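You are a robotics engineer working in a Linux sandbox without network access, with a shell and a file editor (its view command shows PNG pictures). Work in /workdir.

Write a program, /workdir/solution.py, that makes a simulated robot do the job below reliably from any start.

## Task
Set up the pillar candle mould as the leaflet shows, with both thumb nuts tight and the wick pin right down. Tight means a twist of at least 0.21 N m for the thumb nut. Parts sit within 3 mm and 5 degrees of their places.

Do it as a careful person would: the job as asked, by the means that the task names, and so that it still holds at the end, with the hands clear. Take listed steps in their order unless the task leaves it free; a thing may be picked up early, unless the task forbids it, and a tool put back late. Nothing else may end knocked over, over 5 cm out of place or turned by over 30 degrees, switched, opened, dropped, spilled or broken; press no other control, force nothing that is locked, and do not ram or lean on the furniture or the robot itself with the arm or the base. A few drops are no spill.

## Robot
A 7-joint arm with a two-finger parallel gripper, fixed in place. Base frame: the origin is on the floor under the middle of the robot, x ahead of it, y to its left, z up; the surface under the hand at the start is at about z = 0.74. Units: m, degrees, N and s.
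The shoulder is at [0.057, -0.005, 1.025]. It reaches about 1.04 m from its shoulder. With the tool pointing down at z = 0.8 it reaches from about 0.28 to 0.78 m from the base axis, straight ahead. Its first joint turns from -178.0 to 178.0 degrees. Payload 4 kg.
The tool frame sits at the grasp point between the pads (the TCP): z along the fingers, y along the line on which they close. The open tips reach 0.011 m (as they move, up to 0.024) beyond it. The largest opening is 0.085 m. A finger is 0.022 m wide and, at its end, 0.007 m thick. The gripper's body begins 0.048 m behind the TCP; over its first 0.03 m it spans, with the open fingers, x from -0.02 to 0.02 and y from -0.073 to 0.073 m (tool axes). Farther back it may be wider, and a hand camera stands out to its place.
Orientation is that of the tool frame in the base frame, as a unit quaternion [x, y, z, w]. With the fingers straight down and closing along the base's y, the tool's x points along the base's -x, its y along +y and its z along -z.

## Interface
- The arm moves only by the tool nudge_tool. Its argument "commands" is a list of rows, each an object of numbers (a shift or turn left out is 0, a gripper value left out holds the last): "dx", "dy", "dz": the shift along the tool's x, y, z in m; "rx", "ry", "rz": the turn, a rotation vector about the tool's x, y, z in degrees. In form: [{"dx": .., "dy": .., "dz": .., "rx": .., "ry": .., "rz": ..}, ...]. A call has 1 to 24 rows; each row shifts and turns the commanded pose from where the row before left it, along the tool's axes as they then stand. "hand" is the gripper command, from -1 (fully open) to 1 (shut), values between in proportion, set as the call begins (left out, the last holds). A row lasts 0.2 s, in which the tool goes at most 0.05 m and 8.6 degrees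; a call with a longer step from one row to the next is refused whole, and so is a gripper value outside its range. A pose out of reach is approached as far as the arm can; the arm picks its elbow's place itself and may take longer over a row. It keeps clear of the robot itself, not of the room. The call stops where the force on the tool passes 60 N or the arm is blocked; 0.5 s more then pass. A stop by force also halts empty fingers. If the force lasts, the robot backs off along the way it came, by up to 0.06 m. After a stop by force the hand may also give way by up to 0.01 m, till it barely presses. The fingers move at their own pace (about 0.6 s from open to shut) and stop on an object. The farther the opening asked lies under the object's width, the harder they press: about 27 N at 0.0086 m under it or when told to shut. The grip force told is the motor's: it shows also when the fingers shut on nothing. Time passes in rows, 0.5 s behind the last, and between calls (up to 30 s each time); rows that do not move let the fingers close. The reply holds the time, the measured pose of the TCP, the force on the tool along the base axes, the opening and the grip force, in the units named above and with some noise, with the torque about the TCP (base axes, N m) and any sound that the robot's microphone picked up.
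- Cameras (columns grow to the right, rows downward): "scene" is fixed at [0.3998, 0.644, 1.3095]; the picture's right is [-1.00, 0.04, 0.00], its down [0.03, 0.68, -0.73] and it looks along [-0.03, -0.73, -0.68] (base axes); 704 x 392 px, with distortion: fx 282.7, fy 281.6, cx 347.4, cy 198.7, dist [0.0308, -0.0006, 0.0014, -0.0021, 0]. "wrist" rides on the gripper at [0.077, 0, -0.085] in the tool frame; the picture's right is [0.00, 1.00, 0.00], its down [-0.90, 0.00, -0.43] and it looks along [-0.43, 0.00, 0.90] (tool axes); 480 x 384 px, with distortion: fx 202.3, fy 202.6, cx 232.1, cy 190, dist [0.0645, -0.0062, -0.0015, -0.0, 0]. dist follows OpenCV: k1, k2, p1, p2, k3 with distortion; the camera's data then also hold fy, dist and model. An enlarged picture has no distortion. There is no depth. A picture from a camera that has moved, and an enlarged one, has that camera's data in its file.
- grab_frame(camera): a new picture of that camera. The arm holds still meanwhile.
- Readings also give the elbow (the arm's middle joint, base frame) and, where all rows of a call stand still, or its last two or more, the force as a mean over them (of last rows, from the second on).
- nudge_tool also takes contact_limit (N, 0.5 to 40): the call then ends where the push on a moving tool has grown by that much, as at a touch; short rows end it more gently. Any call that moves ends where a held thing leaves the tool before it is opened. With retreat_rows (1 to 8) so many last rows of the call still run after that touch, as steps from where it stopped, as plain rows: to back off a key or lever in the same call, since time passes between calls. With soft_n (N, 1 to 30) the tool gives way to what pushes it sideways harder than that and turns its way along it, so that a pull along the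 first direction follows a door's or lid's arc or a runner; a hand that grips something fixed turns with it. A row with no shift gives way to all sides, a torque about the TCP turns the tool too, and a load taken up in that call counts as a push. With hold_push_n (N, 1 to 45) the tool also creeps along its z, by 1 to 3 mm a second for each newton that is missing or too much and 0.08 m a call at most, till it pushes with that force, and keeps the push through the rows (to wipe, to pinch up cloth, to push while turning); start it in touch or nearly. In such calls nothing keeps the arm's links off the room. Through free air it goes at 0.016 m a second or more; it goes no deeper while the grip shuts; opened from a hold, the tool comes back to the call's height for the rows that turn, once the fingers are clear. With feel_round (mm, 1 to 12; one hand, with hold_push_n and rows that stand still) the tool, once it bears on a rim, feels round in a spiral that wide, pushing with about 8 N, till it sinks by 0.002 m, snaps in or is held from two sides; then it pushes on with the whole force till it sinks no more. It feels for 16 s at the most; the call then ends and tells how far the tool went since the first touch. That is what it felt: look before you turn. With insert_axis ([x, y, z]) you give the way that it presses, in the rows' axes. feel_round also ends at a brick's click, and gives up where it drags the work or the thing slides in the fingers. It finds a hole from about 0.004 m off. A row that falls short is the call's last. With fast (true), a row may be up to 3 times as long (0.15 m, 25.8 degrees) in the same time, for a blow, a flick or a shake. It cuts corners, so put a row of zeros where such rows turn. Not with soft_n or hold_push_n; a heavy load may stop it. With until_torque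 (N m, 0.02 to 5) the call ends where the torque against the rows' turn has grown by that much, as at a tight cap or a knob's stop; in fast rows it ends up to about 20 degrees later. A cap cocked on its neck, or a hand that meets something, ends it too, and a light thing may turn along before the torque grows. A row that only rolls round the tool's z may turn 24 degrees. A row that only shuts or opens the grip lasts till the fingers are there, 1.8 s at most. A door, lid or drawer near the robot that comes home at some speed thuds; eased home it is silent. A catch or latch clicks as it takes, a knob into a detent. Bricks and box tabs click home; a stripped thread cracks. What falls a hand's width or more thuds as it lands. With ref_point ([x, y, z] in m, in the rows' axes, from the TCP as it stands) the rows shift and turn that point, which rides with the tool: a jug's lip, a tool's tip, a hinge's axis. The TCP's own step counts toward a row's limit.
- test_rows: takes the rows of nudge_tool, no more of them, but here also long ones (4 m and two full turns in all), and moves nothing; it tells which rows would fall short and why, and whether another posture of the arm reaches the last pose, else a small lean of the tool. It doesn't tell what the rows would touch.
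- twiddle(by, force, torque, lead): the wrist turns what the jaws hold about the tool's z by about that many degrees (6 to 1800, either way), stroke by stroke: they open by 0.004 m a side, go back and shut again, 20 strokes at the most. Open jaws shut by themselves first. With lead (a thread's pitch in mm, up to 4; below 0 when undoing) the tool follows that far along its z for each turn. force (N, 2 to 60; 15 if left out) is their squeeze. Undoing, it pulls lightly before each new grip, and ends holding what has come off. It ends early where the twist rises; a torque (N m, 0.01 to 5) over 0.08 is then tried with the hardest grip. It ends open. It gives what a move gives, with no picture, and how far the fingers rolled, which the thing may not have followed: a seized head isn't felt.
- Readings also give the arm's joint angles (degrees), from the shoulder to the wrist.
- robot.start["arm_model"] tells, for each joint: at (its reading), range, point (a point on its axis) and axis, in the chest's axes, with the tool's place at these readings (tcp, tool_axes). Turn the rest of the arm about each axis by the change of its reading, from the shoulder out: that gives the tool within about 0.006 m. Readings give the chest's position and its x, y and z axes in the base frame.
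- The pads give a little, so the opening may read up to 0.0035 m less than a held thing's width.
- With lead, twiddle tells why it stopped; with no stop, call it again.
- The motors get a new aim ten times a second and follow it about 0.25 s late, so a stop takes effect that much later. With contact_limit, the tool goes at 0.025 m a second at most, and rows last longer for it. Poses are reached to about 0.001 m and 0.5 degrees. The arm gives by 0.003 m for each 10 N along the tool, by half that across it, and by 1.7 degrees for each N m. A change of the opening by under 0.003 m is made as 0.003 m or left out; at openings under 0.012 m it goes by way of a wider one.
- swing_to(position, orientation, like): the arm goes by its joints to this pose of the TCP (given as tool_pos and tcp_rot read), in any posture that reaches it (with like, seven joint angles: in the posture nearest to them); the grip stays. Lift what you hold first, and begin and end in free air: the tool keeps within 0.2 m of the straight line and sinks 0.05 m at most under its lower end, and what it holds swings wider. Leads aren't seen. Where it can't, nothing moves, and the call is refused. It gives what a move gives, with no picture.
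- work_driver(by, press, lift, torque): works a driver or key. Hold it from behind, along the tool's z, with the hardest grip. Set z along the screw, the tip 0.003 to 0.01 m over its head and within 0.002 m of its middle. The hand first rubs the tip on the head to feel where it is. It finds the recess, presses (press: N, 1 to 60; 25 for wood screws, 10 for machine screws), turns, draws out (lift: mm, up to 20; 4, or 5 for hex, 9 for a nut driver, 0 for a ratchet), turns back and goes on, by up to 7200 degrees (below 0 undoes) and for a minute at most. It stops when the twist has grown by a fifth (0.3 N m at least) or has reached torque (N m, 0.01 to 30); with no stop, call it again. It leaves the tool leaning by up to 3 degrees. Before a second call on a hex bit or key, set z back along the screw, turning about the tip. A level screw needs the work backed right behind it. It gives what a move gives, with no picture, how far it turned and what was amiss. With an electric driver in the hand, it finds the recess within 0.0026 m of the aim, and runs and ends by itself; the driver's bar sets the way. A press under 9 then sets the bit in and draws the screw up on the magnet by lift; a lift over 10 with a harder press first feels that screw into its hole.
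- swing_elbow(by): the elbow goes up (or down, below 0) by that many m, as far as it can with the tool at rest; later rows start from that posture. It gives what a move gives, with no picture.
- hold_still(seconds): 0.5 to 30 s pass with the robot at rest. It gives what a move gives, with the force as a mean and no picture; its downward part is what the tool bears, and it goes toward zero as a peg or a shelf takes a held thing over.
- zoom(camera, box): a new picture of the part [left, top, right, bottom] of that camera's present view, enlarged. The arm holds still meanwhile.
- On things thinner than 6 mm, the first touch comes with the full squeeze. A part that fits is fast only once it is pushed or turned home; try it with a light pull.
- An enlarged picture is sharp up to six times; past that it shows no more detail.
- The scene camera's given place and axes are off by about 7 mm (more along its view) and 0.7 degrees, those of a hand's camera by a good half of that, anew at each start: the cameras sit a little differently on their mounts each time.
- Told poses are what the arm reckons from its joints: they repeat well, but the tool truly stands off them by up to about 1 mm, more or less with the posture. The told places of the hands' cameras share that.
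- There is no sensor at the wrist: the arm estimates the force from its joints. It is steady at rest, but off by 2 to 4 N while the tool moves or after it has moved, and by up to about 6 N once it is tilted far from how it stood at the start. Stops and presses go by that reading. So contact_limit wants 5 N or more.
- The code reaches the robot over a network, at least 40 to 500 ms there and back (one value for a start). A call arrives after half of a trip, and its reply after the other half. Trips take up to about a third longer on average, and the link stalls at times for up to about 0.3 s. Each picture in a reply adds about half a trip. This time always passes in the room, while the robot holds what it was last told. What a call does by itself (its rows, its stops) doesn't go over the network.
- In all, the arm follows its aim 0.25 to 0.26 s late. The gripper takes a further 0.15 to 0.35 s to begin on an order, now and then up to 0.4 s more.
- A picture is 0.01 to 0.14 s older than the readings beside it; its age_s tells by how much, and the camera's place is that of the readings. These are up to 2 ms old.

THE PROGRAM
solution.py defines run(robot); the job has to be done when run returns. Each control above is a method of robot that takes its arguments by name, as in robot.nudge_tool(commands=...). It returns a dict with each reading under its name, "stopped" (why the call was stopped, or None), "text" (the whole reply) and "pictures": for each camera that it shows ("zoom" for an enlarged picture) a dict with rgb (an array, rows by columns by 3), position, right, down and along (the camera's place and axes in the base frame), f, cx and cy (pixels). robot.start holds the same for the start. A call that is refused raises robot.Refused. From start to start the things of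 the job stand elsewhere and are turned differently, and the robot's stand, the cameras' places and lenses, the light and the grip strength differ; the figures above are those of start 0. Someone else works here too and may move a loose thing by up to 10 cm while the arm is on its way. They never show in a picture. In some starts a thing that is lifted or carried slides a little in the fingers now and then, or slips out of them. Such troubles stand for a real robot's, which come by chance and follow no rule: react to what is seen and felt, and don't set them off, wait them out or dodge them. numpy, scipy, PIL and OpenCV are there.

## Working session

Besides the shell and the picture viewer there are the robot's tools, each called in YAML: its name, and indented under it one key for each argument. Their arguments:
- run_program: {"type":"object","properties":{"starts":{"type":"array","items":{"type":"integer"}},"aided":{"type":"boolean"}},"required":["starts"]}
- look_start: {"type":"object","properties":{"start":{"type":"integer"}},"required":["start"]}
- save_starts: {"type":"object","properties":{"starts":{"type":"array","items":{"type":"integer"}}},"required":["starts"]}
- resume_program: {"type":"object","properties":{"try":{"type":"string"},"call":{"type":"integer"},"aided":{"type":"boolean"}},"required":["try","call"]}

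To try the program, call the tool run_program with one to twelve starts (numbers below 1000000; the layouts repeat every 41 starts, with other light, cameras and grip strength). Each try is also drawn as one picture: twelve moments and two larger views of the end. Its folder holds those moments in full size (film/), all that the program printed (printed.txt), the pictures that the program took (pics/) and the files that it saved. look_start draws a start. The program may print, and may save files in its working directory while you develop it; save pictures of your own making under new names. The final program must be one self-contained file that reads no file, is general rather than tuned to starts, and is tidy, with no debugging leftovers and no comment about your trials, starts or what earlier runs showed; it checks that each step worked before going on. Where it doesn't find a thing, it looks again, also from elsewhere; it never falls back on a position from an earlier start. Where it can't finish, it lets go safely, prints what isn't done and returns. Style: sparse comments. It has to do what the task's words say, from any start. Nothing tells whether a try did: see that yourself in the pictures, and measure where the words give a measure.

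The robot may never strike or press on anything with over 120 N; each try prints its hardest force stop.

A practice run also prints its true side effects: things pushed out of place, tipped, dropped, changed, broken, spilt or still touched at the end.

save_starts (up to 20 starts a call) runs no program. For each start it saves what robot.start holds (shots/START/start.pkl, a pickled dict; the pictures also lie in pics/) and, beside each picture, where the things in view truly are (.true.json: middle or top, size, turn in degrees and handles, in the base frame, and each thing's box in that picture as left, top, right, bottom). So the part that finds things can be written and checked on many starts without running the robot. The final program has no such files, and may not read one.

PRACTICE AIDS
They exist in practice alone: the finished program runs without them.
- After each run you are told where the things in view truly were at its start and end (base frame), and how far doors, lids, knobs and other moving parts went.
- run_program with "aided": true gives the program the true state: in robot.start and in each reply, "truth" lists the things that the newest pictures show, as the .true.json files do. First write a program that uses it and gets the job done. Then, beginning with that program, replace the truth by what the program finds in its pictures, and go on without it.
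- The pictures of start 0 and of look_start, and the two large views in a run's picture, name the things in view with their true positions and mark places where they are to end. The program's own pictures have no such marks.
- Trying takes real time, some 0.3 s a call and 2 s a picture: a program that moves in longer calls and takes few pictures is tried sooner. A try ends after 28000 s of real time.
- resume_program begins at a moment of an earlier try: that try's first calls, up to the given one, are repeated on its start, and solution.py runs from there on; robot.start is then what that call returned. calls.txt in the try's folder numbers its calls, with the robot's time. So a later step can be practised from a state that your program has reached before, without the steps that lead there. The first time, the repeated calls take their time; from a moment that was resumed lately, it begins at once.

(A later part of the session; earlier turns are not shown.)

```bash
cd /workdir; cat src/30_vision.py
```

```text
SIGHT_STEPS = np.r_[1.2:12:1.2, 12:60:2, 60:300:3] * MM


class View:
    """A picture, with the tool's pose and opening and the camera's pose in the tool's axes."""

    def __init__(self, picture, tool, opening, camera):
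        self.image = picture['rgb'].astype(np.float32)
        self.size = np.array(self.image.shape[1::-1])
        self.focal, self.centre = picture['f'], np.array([picture['cx'], picture['cy']])
        self.eye, self.axes = apply(tool, camera[:3, 3]), tool[:3, :3] @ camera[:3, :3]
        self.tool, self.hand = tool, draw_hand(opening)
        self.fields = {}

    def project(self, P):
        d = (P - self.eye) @ self.axes
        return self.focal * d[..., :2] / np.maximum(d[..., 2:], 1e-3) + self.centre

    def shows(self, pixels, border=3):
        return ((pixels > border) & (pixels < self.size - 1 - border)).all(-1)

    def pixel_size(self, point):
        return max((point - self.eye) @ self.axes[:, 2], 0.02) / self.focal

    def field(self, scale):
        """Edge directions as doubled-angle vectors of length up to 1, in the picture shrunk by scale."""
        if scale not in self.fields:
            image = cv2.resize(self.image, None, fx=1 / scale, fy=1 / scale, interpolation=cv2.INTER_AREA)
            self.fields[scale] = edge_field(image)
        return self.fields[scale]

    def chroma(self):
        """Logarithms of red and blue over green, with the colour cast taken off."""
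        logs = np.log(cv2.GaussianBlur(self.image, (0, 0), 0.8) + 6)
        chroma = logs[..., [0, 2]] - logs[..., 1:2]
        grey = chroma[(norm(chroma) < 0.12) & (logs[..., 1] > 4.2)]
        return chroma - (np.median(grey, 0) if len(grey) > 2000 else 0)


def sample(image, pixels):
    flat = pixels.reshape(-1, pixels.shape[-2], 2).astype(np.float32)
    values = cv2.remap(image, flat, None, cv2.INTER_LINEAR, borderMode=cv2.BORDER_CONSTANT)
    return values.reshape(pixels.shape[:-1] + image.shape[2:])


def edge_field(image):
    smooth = cv2.GaussianBlur(image, (0, 0), 0.7)
    gx, gy = (cv2.Sobel(smooth, cv2.CV_32F, *order) / 8 for order in ((1, 0), (0, 1)))
    power = (gx * gx + gy * gy).mean(-1)
    field = np.stack([(gx * gx - gy * gy).mean(-1), 2 * (gx * gy).mean(-1)], -1)
    return cv2.GaussianBlur(field / (power + 12)[..., None], (0, 0), 0.7)


def doubled_normals(directions):
    x, y = directions[..., 0], directions[..., 1]
    return np.stack([y * y - x * x, -2 * x * y], -1) / (x * x + y * y + 1e-18)[..., None]


def likeness(chroma, shape):
    return np.exp(-(norm(chroma - np.float32(shape.colour[:2])) / shape.colour[2]) ** 4)


def unhidden(points, eye, solid, place, margin):
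    """Which points the eye sees past a solid; place takes both into the solid's axes."""
    rays, lengths = eye - points, norm(eye - points)[:, None]
    along = points[:, None] + rays[:, None] * np.minimum(SIGHT_STEPS / lengths, 1)[..., None]
    return (solid.distance(apply(place, along)) > margin).all(1)


def visible_edges(shape, pose, view, others=()):
    """The edge points and tangents, in the part's axes, that nothing known hides; foreshortened edges are thinned."""
    eye = apply(inv(pose), view.eye)
    points, tangents = shape.edges(eye)
    broadside = norm(np.cross(eye - points, tangents)) / norm(eye - points)
    keep = view.shows(view.project(apply(pose, points))) & (broadside > 0.2 + 0.65 * (np.arange(len(points)) * 0.618 % 1))
    margins = 0.35 * np.gradient(SIGHT_STEPS)
    for solid, place, margin in [(shape, pose, -0.3 * MM), (view.hand, view.tool, MM)] + [(s, T, margins) for s, T in others]:
        keep[keep] = unhidden(points[keep], eye, solid, inv(place) @ pose, margin)
    return points[keep], tangents[keep]


def top_view(shape, rest):
    """A part from above: its level edges as (height, points, tangents), and points on its coloured faces."""
    eye = apply(inv(rest), np.array([0, 0, 1.0]))
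    points, tangents = shape.edges(eye)
    if standing(rest):
        levels, face, band = shape.levels, shape.face, 0.4 * MM
    else:
        seen = unhidden(points, eye, shape, np.eye(4), -0.3 * MM)
        points, tangents = apply(rest, points[seen]), tangents[seen] @ rest[:3, :3].T
        heights, counts = np.unique(np.round(points[:, 2] / 0.004) * 0.004, return_counts=True)
        levels, band = [heights[i] for i in np.argsort(-counts)[:3]], 2 * MM
        face = apply(rest, shape.skin()[unhidden(shape.skin(), eye, shape, np.eye(4), 0.2 * MM)])
    groups = [(z, (abs(tangents[:, 2]) < 0.3) & (abs(points[:, 2] - z) < band)) for z in levels]
    return [(z, points[chosen], tangents[chosen]) for z, chosen in groups], face


def level_frame(shape, pose):
    """Level axes at a part's middle, with x along its axis if it lies."""
    x, y = pose[:2, 2 if lean(pose) > 45 else 0]
    return shift(*apply(pose, shape.middle())) @ turn('z', np.degrees(np.arctan2(y, x)))


def nearest_edges(view, points, tangents, reach):
    """For projected edge points: where the picture has an edge within reach pixels, its normal, and if it has."""
    pixels = view.project(points)
    along = view.project(points + 1e-4 * tangents) - pixels
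    along /= norm(along)[:, None] + 1e-12
    normals = along[:, ::-1] * [-1, 1]
    offsets = np.arange(-reach - 3, reach + 3.1, 0.5)
    line = pixels[:, None] + normals[:, None] * offsets[:, None]
    profiles = [sample(view.image, line + side * along[:, None]) for side in (-1.5, 0, 1.5)]
    slope = 2 * norm(gaussian_filter1d(sum(profiles) / 3, 1.6, axis=1, order=1))
    sideways = gaussian_filter1d(norm(profiles[2] - profiles[0]) / 3, 1.6, axis=1)
    peak = (slope >= np.roll(slope, 1, 1)) & (slope > np.roll(slope, -1, 1)) & (slope > 3) & (slope > 1.8 * sideways)
    merit = np.sqrt(slope) * np.exp(-(offsets / reach) ** 2) * (peak & (abs(offsets) <= reach) & view.shows(line, 2))
    best, rows = np.clip(merit.argmax(1), 1, len(offsets) - 2), np.arange(len(points))
    a, b, c = (slope[rows, best + k] for k in (-1, 0, 1))
    found = offsets[best] + 0.5 * np.clip(0.5 * (a - c) / (a - 2 * b + c - 1e-9), -1, 1)
    return pixels + normals * found[:, None], normals, merit.max(1) > 0


def descend(residuals, x, sigma, softness):
    """Robust Gauss-Newton steps; sigma is how far each unknown is expected to lie from zero."""
    free = np.flatnonzero(sigma)
    for _ in range(3):
        r = residuals(x)
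        J = np.stack([(residuals(x + 1e-3 * sigma * (np.arange(len(x)) == i)) - r) / 1e-3 for i in free], 1)
        weights = 0.3 / (1 + (r / softness) ** 2)
        step = np.linalg.solve(J.T @ (J * weights[:, None]) + np.eye(len(free)), J.T @ (weights * r) + x[free] / sigma[free])
        x = x.copy()
        x[free] -= step * sigma[free]
    return x


class Fit:
    """Fits a part to views. span is how far it may lie from the guess: mm along and degrees about the axes of pivot."""

    def __init__(self, shape, guess, views, span, others=(), pivot=None):
        self.shape, self.guess, self.views, self.others = shape, guess, views, others
        self.pivot = guess if pivot is None else pivot
        self.span = np.r_[np.array(span[:3]) * MM, np.radians(span[3:])]
        self.quality, self.count, self.pose = 0.0, 0, guess
        edges = self.edges(guess)
        if sum(len(points) for _, points, _ in edges) >= 20:
            scale, starts = self.search(edges)
            self.quality, self.count, self.pose = max((self.refine(x, scale) for x in starts), key=lambda r: r[0])

    def rated(self, rival):
        """The quality, cut down if the fit has fewer edges to show for it than its rival."""
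        return self.quality * min(1.0, self.count / (0.9 * rival.count + 1))

    def tint(self):
        """How much of the fitted part's surface has its colour in the views."""
        shape, shares = self.shape, []
        for view in self.views:
            points = shape.skin()[unhidden(shape.skin(), apply(inv(self.pose), view.eye), shape, np.eye(4), 0.2 * MM)]
            pixels = view.project(apply(self.pose, points))
            shares += list(likeness(sample(view.chroma, pixels), shape)[view.shows(pixels)])
        return sum(shares) / (len(shares) + 1)

    def poses(self, deltas):
        return self.pivot @ twists(deltas) @ inv(self.pivot) @ self.guess

    def edges(self, pose):
        edges = [(view, *visible_edges(self.shape, pose, view, self.others)) for view in self.views]
        return [entry for entry in edges if len(entry[1])]

    def search(self, edges):
        local = apply(inv(self.pivot) @ self.guess, np.vstack([points for _, points, _ in edges]))
        levers = np.r_[1, 1, 1, [np.sqrt((np.delete(local, i, 1) ** 2).sum(1).mean()) for i in range(3)]]
        pixel = np.median([view.pixel_size(apply(self.guess, points.mean(0))) for view, points, _ in edges])
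        for scale in (1, 1.5, 2, 3, 4, 6, 8, 12, 20, 32, 48):
            counts = np.round(self.span * levers / (1.8 * pixel * scale)).astype(int)
            if np.prod(2 * counts + 1) <= 5000:
                break
        grid = np.array(list(itertools.product(*(np.linspace(-s, s, 2 * n + 1) if n else [0.0] for s, n in zip(self.span, counts)))))
        poses, scores = self.poses(grid), 0
        stride = 1 + len(local) // 250
        for view, points, tangents in edges:
            both = np.stack([points[::stride], points[::stride] + 1e-4 * tangents[::stride]])
            pixels, ahead = view.project(both[:, None] @ poses[:, :3, :3].transpose(0, 2, 1) + poses[:, None, :3, 3])
            found = sample(view.field(scale), (pixels + 0.5) / scale - 0.5)
            scores = scores + (found * doubled_normals(ahead - pixels)).sum((1, 2))
        starts = []
        for _ in range(3):
            starts.append(grid[scores.argmax()])
            scores[norm((grid - starts[-1]) * levers) < 3.2 * pixel * scale] = -np.inf
            if not np.isfinite(scores).any():
                break
        if self.shape is HALF and self.span[5] > 0.03:
            # One edge of a thin flange is easily taken for the other.
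            starts += [starts[0] + [0, 0, 0, 0, 0, a] for a in (-0.06, 0.06)]
        return scale, starts

    def refine(self, x, scale):
        for index, reach in enumerate((2 * scale + 2, scale + 2, 3, 2.5)):
            pose = self.poses(x)[0]
            if index % 2 == 0:
                edges = self.edges(pose)
            if not edges:
                return 0.0, 0, self.guess
            seen = [nearest_edges(view, apply(pose, points), tangents @ pose[:3, :3].T, reach)
                    for view, points, tangents in edges]

            def residuals(delta):
                T = self.poses(delta)[0]
                return np.concatenate([((view.project(apply(T, points)) - at) * normals).sum(1)[ok]
                                       for (view, points, _), (at, normals, ok) in zip(edges, seen)])
            x = descend(residuals, x, self.span / 2, max(0.6, reach / 4))
        count = sum(len(points) for _, points, _ in edges)
        return np.exp(-(residuals(x) / 1.5) ** 2).sum() / max(count, 20), count, self.poses(x)[0]


class Plan:
    """Views merged into plans of the table at the heights of the parts' tops."""

    STEP = 1.25 * MM

    def __init__(self, views, low, high):
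        self.views, self.low, self.layers = views, np.array(low), {}
        xs, ys = (np.arange(a, b, self.STEP) for a, b in zip(low, high))
        self.grid = np.stack(np.meshgrid(xs, ys), -1)

    def layer(self, z):
        if z not in self.layers:
            points = np.dstack([self.grid, np.full(self.grid.shape[:2], TABLE + z)])
            field, count, chromas = np.zeros(self.grid.shape, np.float32), np.zeros(self.grid.shape[:2], np.float32), []
            for view in self.views:
                coarse = view.shows(view.project(points[::8, ::8]), -20)
                if not coarse.any():
                    continue
                window = tuple(slice(8 * max(i.min() - 1, 0), 8 * i.max() + 9) for i in np.nonzero(coarse))
                pixels = view.project(points[window])
                inside = cv2.erode(view.shows(pixels, 1).astype(np.float32), np.ones((7, 7)))
                field[window] += edge_field(sample(cv2.GaussianBlur(view.image, (0, 0), 0.6), pixels)) * inside[..., None]
                count[window] += inside
                chromas.append((window, inside, sample(view.chroma, pixels)))
            self.layers[z] = field / (count + 0.3)[..., None], count, chromas
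        return self.layers[z]

    def stamp(self, points, values, radius):
        """A template with the values at the points."""
        image = np.zeros((2 * radius + 1, 2 * radius + 1) + values.shape[1:], np.float32)
        cells = np.round(points[:, :2] / self.STEP).astype(int) + radius
        np.add.at(image, (cells[:, 1], cells[:, 0]), values)
        return image

    def leaflet(self):
        """The leaflet's pose; its lower edge is the longest step from the table up to white."""
        points = np.dstack([self.grid, np.full(self.grid.shape[:2], TABLE)])[:, self.grid[0, :, 0] > 0.55]
        step, count = 0, 0.1
        for view in self.views:
            grey = np.log(cv2.GaussianBlur(view.image, (0, 0), 2).mean(-1) + 6)
            near, far = (view.project(points + [x, 0, 0]) for x in (-0.005, 0.005))
            inside = view.shows(near) & view.shows(far)
            step, count = step + np.clip(sample(grey, far) - sample(grey, near), -0.25, 0.25) * inside, count + inside
        line = np.outer(np.arange(-0.21, 0.21, self.STEP), [0, 1, 0])
        scores = {yaw: cv2.filter2D(np.float32(step / count), -1, self.stamp(apply(turn('z', yaw), line), np.ones(len(line)), 170),
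                                    borderType=cv2.BORDER_CONSTANT) for yaw in range(-30, 31)}
        yaw = max(scores, key=lambda a: scores[a].max())
        return shift(*points.reshape(-1, 3)[scores[yaw].argmax()]) @ turn('z', yaw) @ turn('y', 30)

    def candidates(self, shape, rest, height=0.0):
        """The likeliest poses of a part that rests in this way at this height, as (score, pose), best first."""
        groups, face = top_view(shape, rest)
        radius = int(norm(apply(rest, shape.skin())[:, :2]).max() / self.STEP) + 4
        total = sum(len(points) for _, points, _ in groups)
        _, count, chromas = self.layer(groups[0][0] + height)
        tint = np.zeros_like(count)
        for window, inside, chroma in chromas:
            tint[window] += likeness(chroma, shape) * inside
        tint /= np.maximum(count, 1)
        best, yaws = np.full(count.shape, -1.0, np.float32), np.zeros(count.shape, np.float32)
        for yaw in np.arange(0, max(shape.period, 1) if lean(rest) < 45 else 360, min(20, 200 / radius)):
            R = turn('z', yaw)
            score = 0
            for z, points, tangents in groups:
                template = self.stamp(apply(R, points), doubled_normals(apply(R, tangents)), radius)
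                for channel in range(2):
                    score += cv2.filter2D(self.layer(z + height)[0][..., channel], -1, template[..., channel]) / total
            template = self.stamp(apply(R, face), np.ones(len(face)) / len(face), radius)
            score = score * (0.1 + cv2.filter2D(tint, -1, template))
            yaws[score > best] = yaw
            best = np.maximum(best, score)
        poses = []
        for _ in range(4):
            cell = np.unravel_index(best.argmax(), best.shape)
            poses.append((best[cell], shift(*self.grid[cell], TABLE + height) @ turn('z', yaws[cell]) @ rest))
            best[norm(self.grid - self.grid[cell]) < 0.018] = -1
        return poses
```

```bash
cd /workdir; cat src/50_plan.py src/55_bench.py
```

```text
CARRY = TABLE + 0.158
NEAREST, REACH = 0.29, 0.727


class Grasp:
    """The tool's pose in the axes of a part that rests so; the lowest corner of the fingertips is at the height of spot."""

    def __init__(self, spot, yaw, tilt, width, play, depth, cost=0.0, rest=np.eye(4)):
        self.width, self.open = width, min(width + play, FULL_OPENING)
        self.cost, self.up = cost + abs(tilt) / 8, rest[2, :3]
        slant = np.radians(abs(tilt))
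        lift = depth * np.cos(slant) + 0.011 * np.sin(slant)
        self.tool = (inv(rest) @ shift(*spot) @ shift(z=lift) @ turn('z', yaw) @ turn('x', 180) @ turn('y', tilt)
                     @ shift(z=depth - tip_reach(width)))


def grasps(shape):
    tilts = (0, -10, 10, -20, 20, -30, 30, -40, 40)
    if shape is HALF:
        return [Grasp((0.0258 * np.cos(np.radians(a)), 0.0258 * np.sin(np.radians(a)), 0.058), a + side, tilt, 0.005, 0.017, 0.01,
                      abs(abs(a) - 45) / 10) for a in (-65, -55, -45, -35, -15, 15, 35, 45, 55, 65) for side in (-90, 90) for tilt in tilts]
    if shape is CLIP:
        return [Grasp((0, y, z), side, tilt, 0.018, 0.014, depth, cost) for side in (-90, 90) for tilt in tilts + (-5, 5, -15, 15)
                for y, z, depth, cost in ((0.003, 0.044, 0.008, 0), (0.0075, 0.048, 0.005, 4))]
    if shape is BRIDGE:
        return ([Grasp((0, 0, 0.0025), 0, tilt, 0.022, 0.014, 0.004) for tilt in tilts[:5]]
                + [Grasp((0, 0, 0.0128), yaw, tilt, 0.016, 0.014, 0.004, 4) for yaw in range(0, 180, 30) for tilt in tilts[:5]])
    if shape is FOOT:
        return [Grasp((0, 0, 0.0178), yaw, tilt, 0.065, 0.014, 0.004) for yaw in (-50, -35, -20, 20, 35, 50) for tilt in tilts[:7]]
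    low, width, depth = {PLUG: (0.012, 0.048, 0.004), COLLAR: (0.0085, 0.057, 0.006), NUT: (0.005, 0.029, 0.006),
                         PIN: (0.111, 0.018, 0.008)}[shape]
    return [Grasp((0, 0, low), 0, tilt, width, 0.014, depth) for tilt in tilts]


def fallen_grasps(shape):
    usual = [side * tilt for side in (-1, 1) for tilt in (5, 18, 30, 38, 45, 52, 60)]
    return [Grasp(spot, yaw + 90 - 90 * side, side * tilt, width, 0.014, 0.005 if lean(rest) > 45 else 0.0068, 4 * index, rest)
            for rest, grips in shape.rests for index, (spot, width, yaw, tilts) in enumerate(grips)
            for side in (-1, 1) for tilt in tilts or usual]


def twins(shape, pose):
    """The poses in which a part looks and fits the same."""
    return [pose @ turn('z', a) for a in np.arange(0, 360, shape.period or (180 if lean(pose) > 45 else 15))]


def doubles(shape, pose):
    """The poses, at the same place and height, that can be taken for this one from afar."""
    poses = [pose @ shift(*shape.middle()) @ R @ shift(*-shape.middle()) for R in shape.doubles]
    return [raised(T, lowest(shape, pose) - lowest(shape, T)) for T in poses]


def overbend(tool):
    """How far the wrist would be bent too far; a rolled hand draws the elbow aside, which bends it more."""
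    return norm(bend(tool)) + abs(roll(tool)) / 16 - 112


def pulled_in(tool):
    """The pose moved towards or from the robot and straightened, if need be, till the arm reaches it."""
    arm = wrist(tool) - SHOULDER
    allowed = np.sqrt(np.maximum(np.square([NEAREST, REACH]) - arm[2] ** 2, 0.01))
    tool = shift(*(arm[:2] * (np.clip(norm(arm[:2]), *allowed) / norm(arm[:2]) - 1))) @ tool
    excess = overbend(tool)
    if excess > 0:
        tool[:3, :3] = Rotation.from_rotvec(-0.7 * excess * bend(tool) / norm(bend(tool)), degrees=True).as_matrix() @ tool[:3, :3]
    return tool


def climb(tool, bottom):
    """Poses up from the tool's, till a point now at height bottom clears everything on the table."""
    rise = max(CARRY - bottom, 0.01)
    return [pulled_in(raised(tool, h)) for h in np.linspace(0, rise, int(rise / 0.02) + 2)[1:]]


def lowest(shape, pose):
    return apply(pose, shape.skin())[:, 2].min()


def gap(solids, cloud):
    """The least distance between posed shapes and a cloud of points."""
    least = 0.05
    for shape, pose in solids:
        local = apply(inv(pose), cloud)
        extent = shape.skin()
        local = local[((local > extent.min(0) - 0.02) & (local < extent.max(0) + 0.02)).all(1)]
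        least = min(least, shape.distance(local).min(initial=1))
    return least


def posture_cost(tool, spare=1):
    """What a pose costs the arm; spare scales the reserve that is kept from the arm's limits."""
    if (not NEAREST + 0.01 * spare < stretch(tool) < REACH - 0.005 * spare or abs(roll(tool)) > 155 - 5 * spare
            or overbend(tool) > -2 * spare or norm(wrist(tool)[:2] - SHOULDER[:2]) < 0.2 or tool[2, 2] > -0.45):
        return np.inf
    return (100 * max(0.0, stretch(tool) - 0.68, (0.35 - stretch(tool)) / 3) + max(0.0, abs(roll(tool)) - 100) / 25
            + max(0.0, lean(tool) - 45) / 5)


def access_cost(shape, pose, grasp, cloud, lift, spare=1):
    """What it costs to come from above to a part with this grasp and to leave again; inf if that can't be done.

    The part has to go straight up by lift before it is free; with a lift of 0 it is left where it is.
    """
    tool = pose @ grasp.tool
    cost = max(posture_cost(tool, spare), posture_cost(raised(tool, lift), spare))
    if not np.isfinite(cost):
        return cost
    hands = [draw_hand(opening) for opening in (grasp.width, grasp.open)]
    if min(lowest(part, tool) for part in hands + [FITTINGS]) < TABLE + 0.0015 * spare:
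        return np.inf
    near = cloud[norm(cloud[:, :2] - (tool[:2, 3] + wrist(tool)[:2]) / 2) < 0.25]
    way = climb(tool, lowest(shape, pose) if lift else lowest(hands[1], tool))
    room = min(gap([(hands[0], tool)], near), *(gap([(hands[1], T), (FITTINGS, T)], near) for T in [tool] + way))
    swept = gap([(shape, T @ inv(grasp.tool)) for T in way if lift and apart(T, tool) + angle_between(T, tool) * MM > MM], cloud)
    if room < 0.0015 * spare or swept < 0.003 * spare:
        return np.inf
    return cost + max(0.0, 0.008 - room) * 600


def best_access(shape, poses, grasp, cloud, lift, limit=np.inf, spare=1):
    """The cheapest of the poses to take or leave a part in with this grasp, as (cost, pose)."""
    best = limit, None
    for bound, pose in sorted(((posture_cost(T @ grasp.tool, spare), T) for T in poses), key=lambda entry: entry[0]):
        if bound >= best[0]:
            break
        cost = access_cost(shape, pose, grasp, cloud, lift, spare)
        if cost < best[0]:
            best = cost, pose
    return best


def plan_touch(shape, pose, choices, cloud):
    """The best of the grasps for a part that stays in its place, made out for that very pose."""
    best = np.inf, None
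    for grasp in sorted(choices, key=lambda g: g.cost):
        cost, twin = best_access(shape, twins(shape, pose), grasp, cloud, 0, best[0] - grasp.cost, 0.5)
        if twin is not None:
            grasp.tool = inv(pose) @ twin @ grasp.tool
            best = cost + grasp.cost, grasp
    if best[1] is None:
        raise Trouble(f'the hand cannot get at the {shape.name}')
    return best[1]


def plan_transfer(shape, start, goals, cloud, lifts, shunned):
    """The best grasp to bring a part to one of the goals, with the twins of start and goal that it is meant for."""
    best = np.inf, None
    for grasp in sorted(grasps(shape) if standing(start) else fallen_grasps(shape), key=lambda g: g.cost):
        sources = [T for T in twins(shape, start) if T[2, :3] @ grasp.up > 0.7
                   and not any(apart(T @ grasp.tool, S) < 0.008 and angle_between(T @ grasp.tool, S) < 20 for S in shunned)]
        taking, source = best_access(shape, sources, grasp, cloud, lifts[0], best[0] - grasp.cost)
        if source is not None:
            leaving, goal = best_access(shape, goals, grasp, cloud, lifts[1], best[0] - grasp.cost - taking)
            if goal is not None:
                best = grasp.cost + taking + leaving, (grasp, source, goal)
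    note('plan', shape.name, best[0])  #DEV
    return best[1]
class Setback(Exception):
    """A step went wrong and can be tried again."""


class Trouble(Exception):
    """The job cannot go on."""


class Thing:
    """A part. Its seat is where it is fitted, in the foot's axes; a lost part keeps its last known pose."""

    def __init__(self, shape):
        self.shape, self.pose, self.seat, self.failed_grips = shape, None, None, []
        self.lost, self.fallen, self.finished, self.moves = True, False, False, 0

    def skin(self):
        return apply(self.pose, self.shape.skin())


class Bench:
    """What is known of the things on the table."""

    def __init__(self):
        self.things = [Thing(shape) for shape in (FOOT, PLUG, COLLAR, NUT, NUT, BLOCK, PIN, CLIP, CLIP, BRIDGE, HALF, HALF)]
        self.foot = self.things[0]
        self.leaflet = Thing(LEAFLET)
        self.ground = None

    def known(self, without=None):
        return [t for t in self.things if t is not without and not t.lost and (t.seat is None or not self.foot.lost)]

    def fitted(self, shape=None):
        return [t for t in self.things if t.seat is not None and shape in (None, t.shape)]

    def loose(self, shape):
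        return [t for t in self.things if t.seat is None and t.shape is shape]

    def around(self, thing):
        return [(t.shape, t.pose) for t in self.known(thing) if apart(t.pose, thing.pose) < 0.2]

    def neighbours(self, thing):
        """The things that stand close enough to be in the hand's way, the closest first."""
        tree = cKDTree(thing.skin()[:, :2])
        gaps = {t: tree.query(t.skin()[:, :2])[0].min() for t in self.known(thing)}
        return sorted((t for t in gaps if gaps[t] < (0.04 if t.skin()[:, 2].max() < TABLE + 0.03 else 0.1)), key=gaps.get)

    def cloud(self, without):
        return np.vstack([t.skin() if t.seat is None else apply(self.foot.pose @ t.seat, t.shape.skin())
                          for t in self.known(without) + [self.leaflet]])

    def put(self, thing, pose):
        """Notes where a thing is; what is fitted to the foot goes with it."""
        if thing is self.foot and thing.pose is not None:
            pose = min(twins(FOOT, pose), key=lambda T: angle_between(T, thing.pose))
            for part in self.fitted():
                part.pose = pose @ inv(thing.pose) @ part.pose
        thing.pose, thing.lost = raised(pose, max(0.0, TABLE - lowest(thing.shape, pose))), False

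    def taken(self, shape, pose):
        """Whether known things fill much of the room that a part would have at this pose."""
        skin = apply(pose, shape.skin())
        inside = np.zeros(len(skin), bool)
        for thing in self.known():
            if norm(thing.skin().mean(0) - skin.mean(0)) < 0.012:
                return True
            if thing.shape in (FOOT, PIN):
                inside |= thing.shape.distance(apply(inv(thing.pose), skin)) < -MM
            else:
                planes = ConvexHull(thing.skin()).equations
                inside |= (skin @ planes[:, :3].T + planes[:, 3]).max(1) < -MM
        return inside.mean() > 0.22

    def free_spots(self, thing):
        """Clear places, among the places where parts have lain, that the arm reaches well; the best first."""
        hull = cv2.convexHull(self.ground)
        xs, ys = (np.arange(a, b, 0.02) for a, b in zip(self.ground.min(0), self.ground.max(0)))
        grid = np.array([p for p in itertools.product(xs, ys) if cv2.pointPolygonTest(hull, tuple(map(float, p)), True) > 0])
        room = cKDTree(self.cloud(thing)[:, :2]).query(grid)[0]
        merit = np.minimum(room, 0.1) - 0.3 * np.maximum(abs(norm(grid - SHOULDER[:2]) - 0.5) - 0.06, 0)
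        spots = []
        for _ in range(3):
            spots.append(grid[merit.argmax()])
            merit[norm(grid - spots[-1]) < 0.06] = -np.inf
        return spots
```

```bash
cd /workdir; cat src/58_arm.py src/60_eyes.py
```

```text
class Arm:
    """Moves the tool to absolute poses, and keeps the newest readings and what the hand holds.

    The robot takes steps from its commanded pose and does not tell it, so aim keeps an estimate of that pose.
    """

    def __init__(self, robot):
        self.robot = robot
        self.held = self.grasp = None
        self.read(robot.start)
        self.aim, self.samples = self.pose.copy(), 1

    def read(self, reply):
        self.pose = shift(*reply['tool_pos'])
        self.pose[:3, :3] = Rotation.from_quat(reply['tcp_rot']).as_matrix()
        self.opening = reply['gripper_width']
        self.force = np.array(reply['force'])  #DEV
        self.joints = reply['joint angles']
        if self.held:
            self.held.pose = self.pose @ inv(self.grasp.tool)
        return reply

    def send(self, name, **options):
        try:
            return self.read(getattr(self.robot, name)(**options))
        except self.robot.Refused as reason:
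            self.aim, self.samples = self.pose.copy(), 1
            raise Setback(f'the robot refused a move: {reason}') from None

    def call(self, name, **options):
        """Runs a control after which the commanded pose is not known."""
        reply = self.send(name, **options)
        self.aim, self.samples = self.pose.copy(), 1
        return reply

    def side(self):
        return 1 if self.joints[6] > 0 else -1

    def path(self, start, goal, step, swing=8.4):
        """Poses along a straight line, rolling the way round that the last joint allows."""
        first = roll(start)
        if abs(first) > 120 and first * self.joints[6] < 0:
            first -= 360 * np.sign(first)
        spin = roll(goal) - first + azimuth(wrist(goal)) - azimuth(wrist(start))
        if angle_between(start, goal) < 30 and abs(spin) > 180:
            spin = wrap(spin)
        rest = Rotation.from_matrix((turn('z', spin) @ start)[:3, :3].T @ goal[:3, :3]).as_rotvec()
        way = goal[:3, 3] - start[:3, 3]
        count = int(max(1, np.ceil(norm(way) / step), np.ceil((abs(spin) + np.degrees(norm(rest))) / swing)))
        poses = []
        for part in np.arange(1, count + 1) / count:
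            T = turn('z', spin * part) @ start @ twists(np.r_[0, 0, 0, rest * part])[0]
            T[:3, 3] = start[:3, 3] + way * part
            poses.append(T)
        return poses

    def row(self, goal):
        """The step from the aim to a pose, rounded as the robot rounds it."""
        step = untwist(inv(self.aim) @ goal)
        step, spin = step[:3].round(4), np.degrees(step[3:]).round(2)
        self.aim = self.aim @ twists(np.r_[step, np.radians(spin)])[0]
        return dict(zip(('dx', 'dy', 'dz', 'rx', 'ry', 'rz'), np.r_[step, spin].tolist()))

    def follow(self, poses, **options):
        """Runs through the poses; returns why it stopped, or None."""
        for first in range(0, len(poses), 24):
            rows = [self.row(T) for T in poses[first:first + 24]]
            reply = self.send('nudge_tool', commands=rows, **options)
            miss, stopped = untwist(inv(self.aim) @ self.pose), reply['stopped']
            if not stopped and (OUT_OF_REACH in reply['text'] or not options and (norm(miss[:3]) > 0.008 or norm(miss[3:]) > 0.05)):
                stopped = OUT_OF_REACH
            if stopped or 'hold_push_n' in options:
                self.aim, self.samples = self.pose.copy(), 1
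            elif not options and first + 24 >= len(poses):
                self.samples = min(self.samples + 1, 6)
                self.aim = self.aim @ twists(miss / self.samples)[0]
            if self.held and self.opening < self.grasp.width / 2:
                self.held.lost, name, self.held = True, self.held.shape.name, None
                raise Setback(f'the {name} slipped out of the fingers')
            if stopped:
                note('stopped', stopped[:60], self.force)  #DEV
                if not options and 'force' in stopped:
                    raise Setback('the arm ran into something')
                return stopped
        return None

    def move(self, *goals, step=0.048, **options):
        poses = []
        for goal in goals:
            poses += self.path(poses[-1] if poses else self.aim, goal, step)
        return self.follow(poses, **options)

    def bottom(self, tool):
        """The lowest point of the hand and its load with the tool at this pose."""
        load = [lowest(self.held.shape, tool @ inv(self.grasp.tool))] if self.held else []
        return min([lowest(draw_hand(self.opening), tool), lowest(FITTINGS, tool)] + load)

    def aloft(self, tool):
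        return raised(tool, max(0.0, CARRY - self.bottom(tool)))

    def ascent(self, tool):
        bottom = self.bottom(tool)
        return climb(tool, bottom) if bottom < CARRY - 0.004 else []

    def route(self, goal):
        up, down = [self.aim] + self.ascent(self.aim), self.ascent(goal)[::-1] + [goal]
        corners = up + [self.aloft(T) for T in self.path(up[-1], down[0], 0.04, 7.5)[:-1]] + down
        return [pulled_in(T) for T in corners[1:]]

    def travel(self, goal):
        """Goes to a pose by way of a height that clears everything on the table."""
        stopped = self.move(*self.route(goal))
        if stopped == OUT_OF_REACH:
            self.rise(0.06)
            way = turn('z', azimuth(wrist(goal)))
            self.unfold(hand_down(apply(way, np.array([0.5, 0, TABLE + 0.33])), heading(way) + np.clip(roll(goal), -120, 120)))
            stopped = self.move(*self.route(goal))
        if stopped:
            raise Setback(f'the arm was stopped on its way: {stopped}')

    def rise(self, beyond=0.0):
        self.move(*self.ascent(self.aim), step=0.021)
        if beyond:
            self.move(pulled_in(raised(self.aim, beyond)))

    def grip(self, opening):
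        self.send('nudge_tool', commands=[{}], hand=float(np.clip(1 - 2 * opening / FULL_OPENING, -1, 1)))

    def release(self):
        self.held = None
        self.grip(self.grasp.open)

    def unfold(self, goal):
        """Swings to a pose with the elbow on top."""
        posture = [azimuth(wrist(goal)), 20, 0, 80, 0, 80, roll(goal)]
        self.call('swing_to', position=goal[:3, 3].tolist(), like=[float(q) for q in posture],
                  orientation=Rotation.from_matrix(goal[:3, :3]).as_quat().tolist())


AREA, WIDE_AREA = ((0.2, -0.42), (0.98, 0.62)), ((0.2, -0.72), (0.98, 0.72))
IN_BLOCK = shift(z=0.0062)
MATCH = 0.52
IN_VIEW = 50


class Eyes:
    """Finds and measures things with the wrist camera."""

    def __init__(self, robot, arm, bench):
        self.robot, self.arm, self.bench = robot, arm, bench
        self.lens = robot.start['pictures']['wrist']
        u, _, vt = np.linalg.svd(np.array([self.lens[axis] for axis in ('right', 'down', 'along')]).T)
        self.camera = inv(arm.pose) @ np.vstack([np.c_[u @ vt, self.lens['position']], [0, 0, 0, 1]])

    def zoom(self, box):
        picture = self.robot.zoom(camera='wrist', box=[int(round(v)) for v in box])['pictures']['zoom']
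        return View(picture, self.arm.pose, self.arm.opening, self.camera)

    def look(self, points, margin=0.005):
        """An enlarged picture of the points."""
        d = apply(inv(self.arm.pose @ self.camera), points)
        d[:, 2] = np.maximum(d[:, 2], 0.02)
        x = d[:, :2] / d[:, 2:]
        x = x * (1 + self.lens['dist'][0] * np.minimum((x * x).sum(1, keepdims=True), 3))
        size = np.array(self.lens['rgb'].shape[1::-1])
        pixels = np.clip(x * self.lens['f'] + [self.lens['cx'], self.lens['cy']], 0, size)
        extent = np.ptp(pixels, axis=0) + 2 * margin * self.lens['f'] / np.median(d[:, 2])
        half = size * np.clip((extent / size).max(), 1 / 6, 0.9) / 2
        middle = np.clip((pixels.min(0) + pixels.max(0)) / 2, half, size - half)
        return self.zoom(np.r_[middle - half, middle + half])

    def fit(self, thing, span, views):
        pivot = level_frame(thing.shape, thing.pose)
        if not thing.shape.period and lean(thing.pose) < 5:
            span = (*span[:5], 0)
        if thing.shape is PIN and standing(thing.pose):
            span, pivot = (*span[:3], 3, 3, 0), thing.pose @ shift(z=0.12)
        fit = Fit(thing.shape, thing.pose, views, span, self.bench.around(thing), pivot)
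        show(fit, 'see')  #DEV
        raised_span, leaning_span = (*span[:2], 2, *span[3:]), (*span[:2], 4, 12, 12, span[5])
        for freer_span, limit in ((raised_span, MATCH + 0.1 + 0.12 * thing.fallen), (leaning_span, MATCH * thing.fallen)):
            if fit.quality < limit and not span[2]:
                freer = Fit(thing.shape, thing.pose, views, freer_span, self.bench.around(thing), pivot)
                show(freer, 'freer')  #DEV
                fit = freer if freer.rated(fit) > fit.quality + 0.1 else fit
        return fit

    def fit_held(self, span, views):
        """Fits the held part about the pads; the axes are those of the tool without its tilt."""
        arm, thing = self.arm, self.arm.held
        tilt = np.degrees(np.arctan2(arm.pose[2, 0], -arm.pose[2, 2]))
        pivot = arm.pose @ shift(z=tip_reach(arm.opening) - 0.008) @ turn('y', -tilt)
        dent = max(0.0, 1 - (arm.opening + MM) / arm.grasp.width) if thing.shape is PLUG else 0.0
        squash = np.diag([1 + dent / 4, 1 - dent, 1, 1])
        fit = Fit(thing.shape, thing.pose @ squash, views, span, self.bench.around(thing), pivot)
        show(fit, 'held')  #DEV
        fit.pose = fit.pose @ inv(squash)
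        return fit

    def sight(self, thing, tool):
        """How many of a thing's edge points the camera would see with the tool at this pose."""
        view = View(self.lens, tool, self.arm.opening, self.camera)
        return len(visible_edges(thing.shape, thing.pose, view, self.bench.around(thing))[0])

    def face(self, thing):
        """Goes to where the camera sees most of a thing."""
        tools = [self.vantage(thing.skin().mean(0), side, 0.18, back) for side in range(-135, 136, 45) for back in (0, 0.05)]
        self.arm.travel(max(tools, key=lambda T: np.log(self.sight(thing, T) + 1) - abs(roll(T) - roll(self.arm.pose)) / 900))

    def other_way_round(self, thing, views):
        """Takes a pose that is easily mistaken for a loose thing's own if it fits clearly better, and tells."""
        shape, others = thing.shape, self.bench.around(thing)
        own, *rivals = (Fit(shape, T, views, (6, 6, 1, 0, 0, 6), others, level_frame(shape, T))
                        for T in [thing.pose] + doubles(shape, thing.pose))
        rival = max(rivals, key=lambda fit: fit.rated(own))
        show(own, 'own'), show(rival, 'rival')  #DEV
        better = rival.rated(own) > max(own.quality, MATCH) + 0.08
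        if better:
            self.bench.put(thing, rival.pose)
        return better

    def measure(self, thing, span, earlier=()):
        """Takes a thing's pose from a new picture, or finds that it is no longer there or lies another way round."""
        shape, views = thing.shape, [self.look(thing.skin(), (span[0] + 2) * MM)]
        fit = self.fit(thing, span, views)
        doubtful = thing.seat is None and shape.doubles and fit.quality < (0.75 if earlier else MATCH)
        if doubtful and self.other_way_round(thing, views + list(earlier)):
            raise Setback(f'the {shape.name} lies another way round')
        if fit.quality < MATCH:
            thing.lost = True
            raise Setback(f'the {shape.name} is not where it was')
        self.bench.put(thing, fit.pose)
        return views

    def glance(self, thing, span, earlier=()):
        """Measures a thing if it is in view."""
        return self.measure(thing, span, earlier) if self.sight(thing, self.arm.pose) >= IN_VIEW else []

    def inspect(self, thing, span):
        """Measures a thing, from elsewhere if it is not in view."""
        if self.sight(thing, self.arm.pose) < IN_VIEW:
            self.face(thing)
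        self.measure(thing, span)

    def vantage(self, point, side, height, back=0.0):
        """A tool pose from which the camera looks down at a point, leaning outwards if that is far."""
        for slant in range(0, 50, 5):
            tool = self.arm.aloft(shift(*point[:2], TABLE) @ turn('z', azimuth(point)) @ turn('y', -slant) @ turn('z', side)
                                  @ shift(back - 0.06, 0, height) @ turn('x', 180))
            if stretch(tool) < REACH - 0.01:
                break
        return pulled_in(tool)

    def wide_views(self):
        return [self.zoom((0, 10, 256, 215)), self.zoom((224, 10, 480, 215))]

    def sweep(self, radius, side, first=-30, last=54):
        views = []
        for angle in np.arange(first, last + 1, 14.0)[::side] - 6 * side:
            spot = SHOULDER[:2] + radius * np.array([np.cos(np.radians(angle)), np.sin(np.radians(angle))])
            self.arm.travel(pulled_in(self.arm.aloft(hand_down((*spot, TABLE + 0.28), angle + 90 * side))))
            views += self.wide_views()
        return views

    def circle(self, point):
        views = []
        for side in self.arm.side() * np.array([100, 0, -100]):
            self.arm.travel(self.vantage(point, side, 0.26, 0.03))
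            views += self.wide_views()
        return views

    def guesses(self, shape, plan, fallen):
        """Likely poses of a part, as (score, pose); a part that may have fallen can lie any way, also on the foot."""
        rests = [np.eye(4)] * (shape is not PIN) + [rest for rest, _ in shape.rests if fallen]
        poses = [entry for rest in rests for entry in plan.candidates(shape, rest)]
        foot, block = self.bench.foot, self.bench.loose(BLOCK)[0]
        if fallen and not foot.lost:
            poses += [(score, T) for rest in rests for score, T in plan.candidates(shape, rest, FOOT.levels[0])
                      if apart(T, foot.pose) < 0.11]
        poses = [(score, T) for score, T in poses if score > 0.1 and not self.bench.taken(shape, T)]
        return poses + [(1, block.pose @ IN_BLOCK)] if shape is PIN and not block.lost else poses

    def match(self, shape, guess, plan, span, pivot=None):
        views = [v for v in plan.views if v.shows(v.project(apply(guess, shape.skin())), -10).mean() > 0.2]
        others = [(t.shape, t.pose) for t in self.bench.known() if apart(t.pose, guess) < 0.2]
        fit = Fit(shape, guess, views, span, others, level_frame(shape, guess) if pivot is None else pivot)
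        unscreened = sum(len(visible_edges(shape, fit.pose, view)[0]) for view in views)
        fit.quality *= min(1.0, fit.count / max(0.45 * unscreened, 100))
        if shape is NUT and lean(guess) > 45:
            # On its side a nut has few edges to show, so its colour counts too.
            fit.quality *= min(1.12, 3 * fit.tint())
        note('match', shape.name, fit.quality, fit.count, fit.pose)  #DEV
        return fit

    def match_level(self, shape, guess, plan):
        if lean(guess) > 45:
            spans = {HALF: (5, 5, 1, 12, 0, 10), BRIDGE: (14, 30, 0, 0, 0, 5)}
            return self.match(shape, guess, plan, spans.get(shape, (5, 5, 1, 0, 0, 10)))
        if shape is PIN:
            return self.match(shape, guess, plan, (1, 1, 0, 3, 3, 0), guess)
        return self.match(shape, guess, plan, (5, 5, 0, 0, 0, 10 if shape.period else 0))

    def match_leaning(self, shape, guess, plan):
        """The best fit of a part that may lean on something, any way round a level guess."""
        frame = level_frame(shape, guess)
        starts = [frame @ turn('z', a) @ turn('x', 25) @ turn('z', -a) @ inv(frame) @ guess for a in range(0, 360, 60)]
        fits = [self.match(shape, raised(T, lowest(shape, guess) - lowest(shape, T)), plan, (8, 8, 5, 14, 14, 14))
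                for T in starts + [guess]]
        return self.match(shape, max(fits, key=lambda fit: fit.quality).pose, plan, (3, 3, 3, 8, 8, 8))

    def recognise(self, thing, plan, fallen):
        """Takes the best match for a lost thing in a plan of the table, if there is one."""
        shape = thing.shape
        matches = [(score, self.match_level(shape, guess, plan)) for score, guess in self.guesses(shape, plan, fallen)]
        if not matches:
            return
        score, found = max(matches, key=lambda m: np.sqrt(m[0]) * (m[1].quality - 0.45) * m[1].count * (m[1].quality > MATCH)
                           + m[0] * 1e-3)
        if fallen:
            rivals = [self.match_level(shape, T, plan) for T in doubles(shape, found.pose)]
            found = max([found] + rivals, key=lambda fit, own=found: fit.rated(own))
        if fallen and shape.rests and not (shape is PIN and standing(found.pose)):
            leaning = self.match_leaning(shape, found.pose, plan)
            if leaning.quality > max(found.quality, MATCH) + 0.05 and abs(lean(leaning.pose) - lean(found.pose)) > 6:
                found = leaning
        if found.quality > MATCH + 0.06 * fallen:
            show(found, 'found')  #DEV
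            thing.seat, thing.fallen, thing.finished = None, fallen, False
            self.bench.put(thing, found.pose if thing.pose is None or lean(found.pose) < 45 else
                           min(found.pose, found.pose @ shape.flip, key=lambda T: apart(T, thing.pose)))

    def recognise_all(self, views, area, fallen):
        plan = Plan(views, *area)
        for thing in self.bench.things:
            if thing.lost:
                self.recognise(thing, plan, fallen)
        return not any(thing.lost for thing in self.bench.things)

    def calibrate(self):
        """Finds how the camera really sits on the hand from pictures of the open fingertips; tells if it could."""
        arm, points = self.arm, FINGERTIPS.points
        arm.grip(FULL_OPENING)
        views = [self.look(apply(arm.pose, points[side * points[:, 1] > 0]), 0.009) for side in (-1, 1)]
        for view in views:
            view.hand = FINGERTIPS
        seen = arm.pose
        for span in ((12, 12, 14, 0, 0, 0), (3, 3, 3, 2, 2, 2), (1, 1, 1, 1, 1, 1)):
            fit = Fit(FINGERTIPS, seen, views, span)
            seen = fit.pose
        note('calibration', fit.quality, inv(arm.pose) @ seen)  #DEV
        if fit.quality > 0.7:
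            self.camera = inv(seen) @ arm.pose @ self.camera
        return fit.quality > 0.7

    def survey(self):
        side, calibrated = self.arm.side(), False
        for radius in (0.58, 0.45, 0.66):
            self.arm.unfold(hand_down((0.5, 0.1 - 0.35 * side, TABLE + 0.28), 60 * side))
            calibrated = calibrated or self.calibrate()
            views = self.sweep(radius, side)
            if calibrated and self.recognise_all(views, AREA, False):
                self.bench.leaflet.pose = Plan(views, *AREA).leaflet()
                self.bench.ground = np.float32([t.pose[:2, 3] for t in self.bench.things])
                return
            side = -side
        raise Trouble('not found: ' + ', '.join(t.shape.name for t in self.bench.things if t.lost))

    def confirm(self, thing, least=MATCH + 0.08, views=None):
        """Looks whether a thing is at its noted place, and tells."""
        if views is None:
            self.face(thing)
            views = [self.look(thing.skin(), 0.008)]
        fit = self.fit(thing, (6, 6, 0, 0, 0, 6), views)
        if fit.quality > least:
            self.bench.put(thing, fit.pose)
        else:
            thing.lost = True
        return not thing.lost

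    def search(self, views, area):
        """Looks for the lost things in the views and checks each find from close by; tells if all are found."""
        lost = [t for t in self.bench.things if t.lost]
        self.recognise_all(views, area, True)
        return all([not t.lost and self.confirm(t, MATCH - 0.04) for t in lost])

    def find_lost(self):
        """Looks for what is lost: at its last place, round that, then all over the table."""
        thing = next(t for t in self.bench.things if t.lost)
        if self.confirm(thing):
            return
        if thing.shape is PIN:
            self.confirm(self.bench.loose(BLOCK)[0])
        point = thing.skin().mean(0)
        views = self.circle(point)
        if thing.seat is not None and self.confirm(thing, views=views):
            return
        if self.search(views, (point[:2] - 0.22, point[:2] + 0.22)):
            return
        for radius in (0.58, 0.43, 0.66):
            if self.search(self.sweep(radius, self.arm.side(), -58, 54), WIDE_AREA):
                return
        raise Trouble('not found: ' + ', '.join(t.shape.name for t in self.bench.things if t.lost))
```

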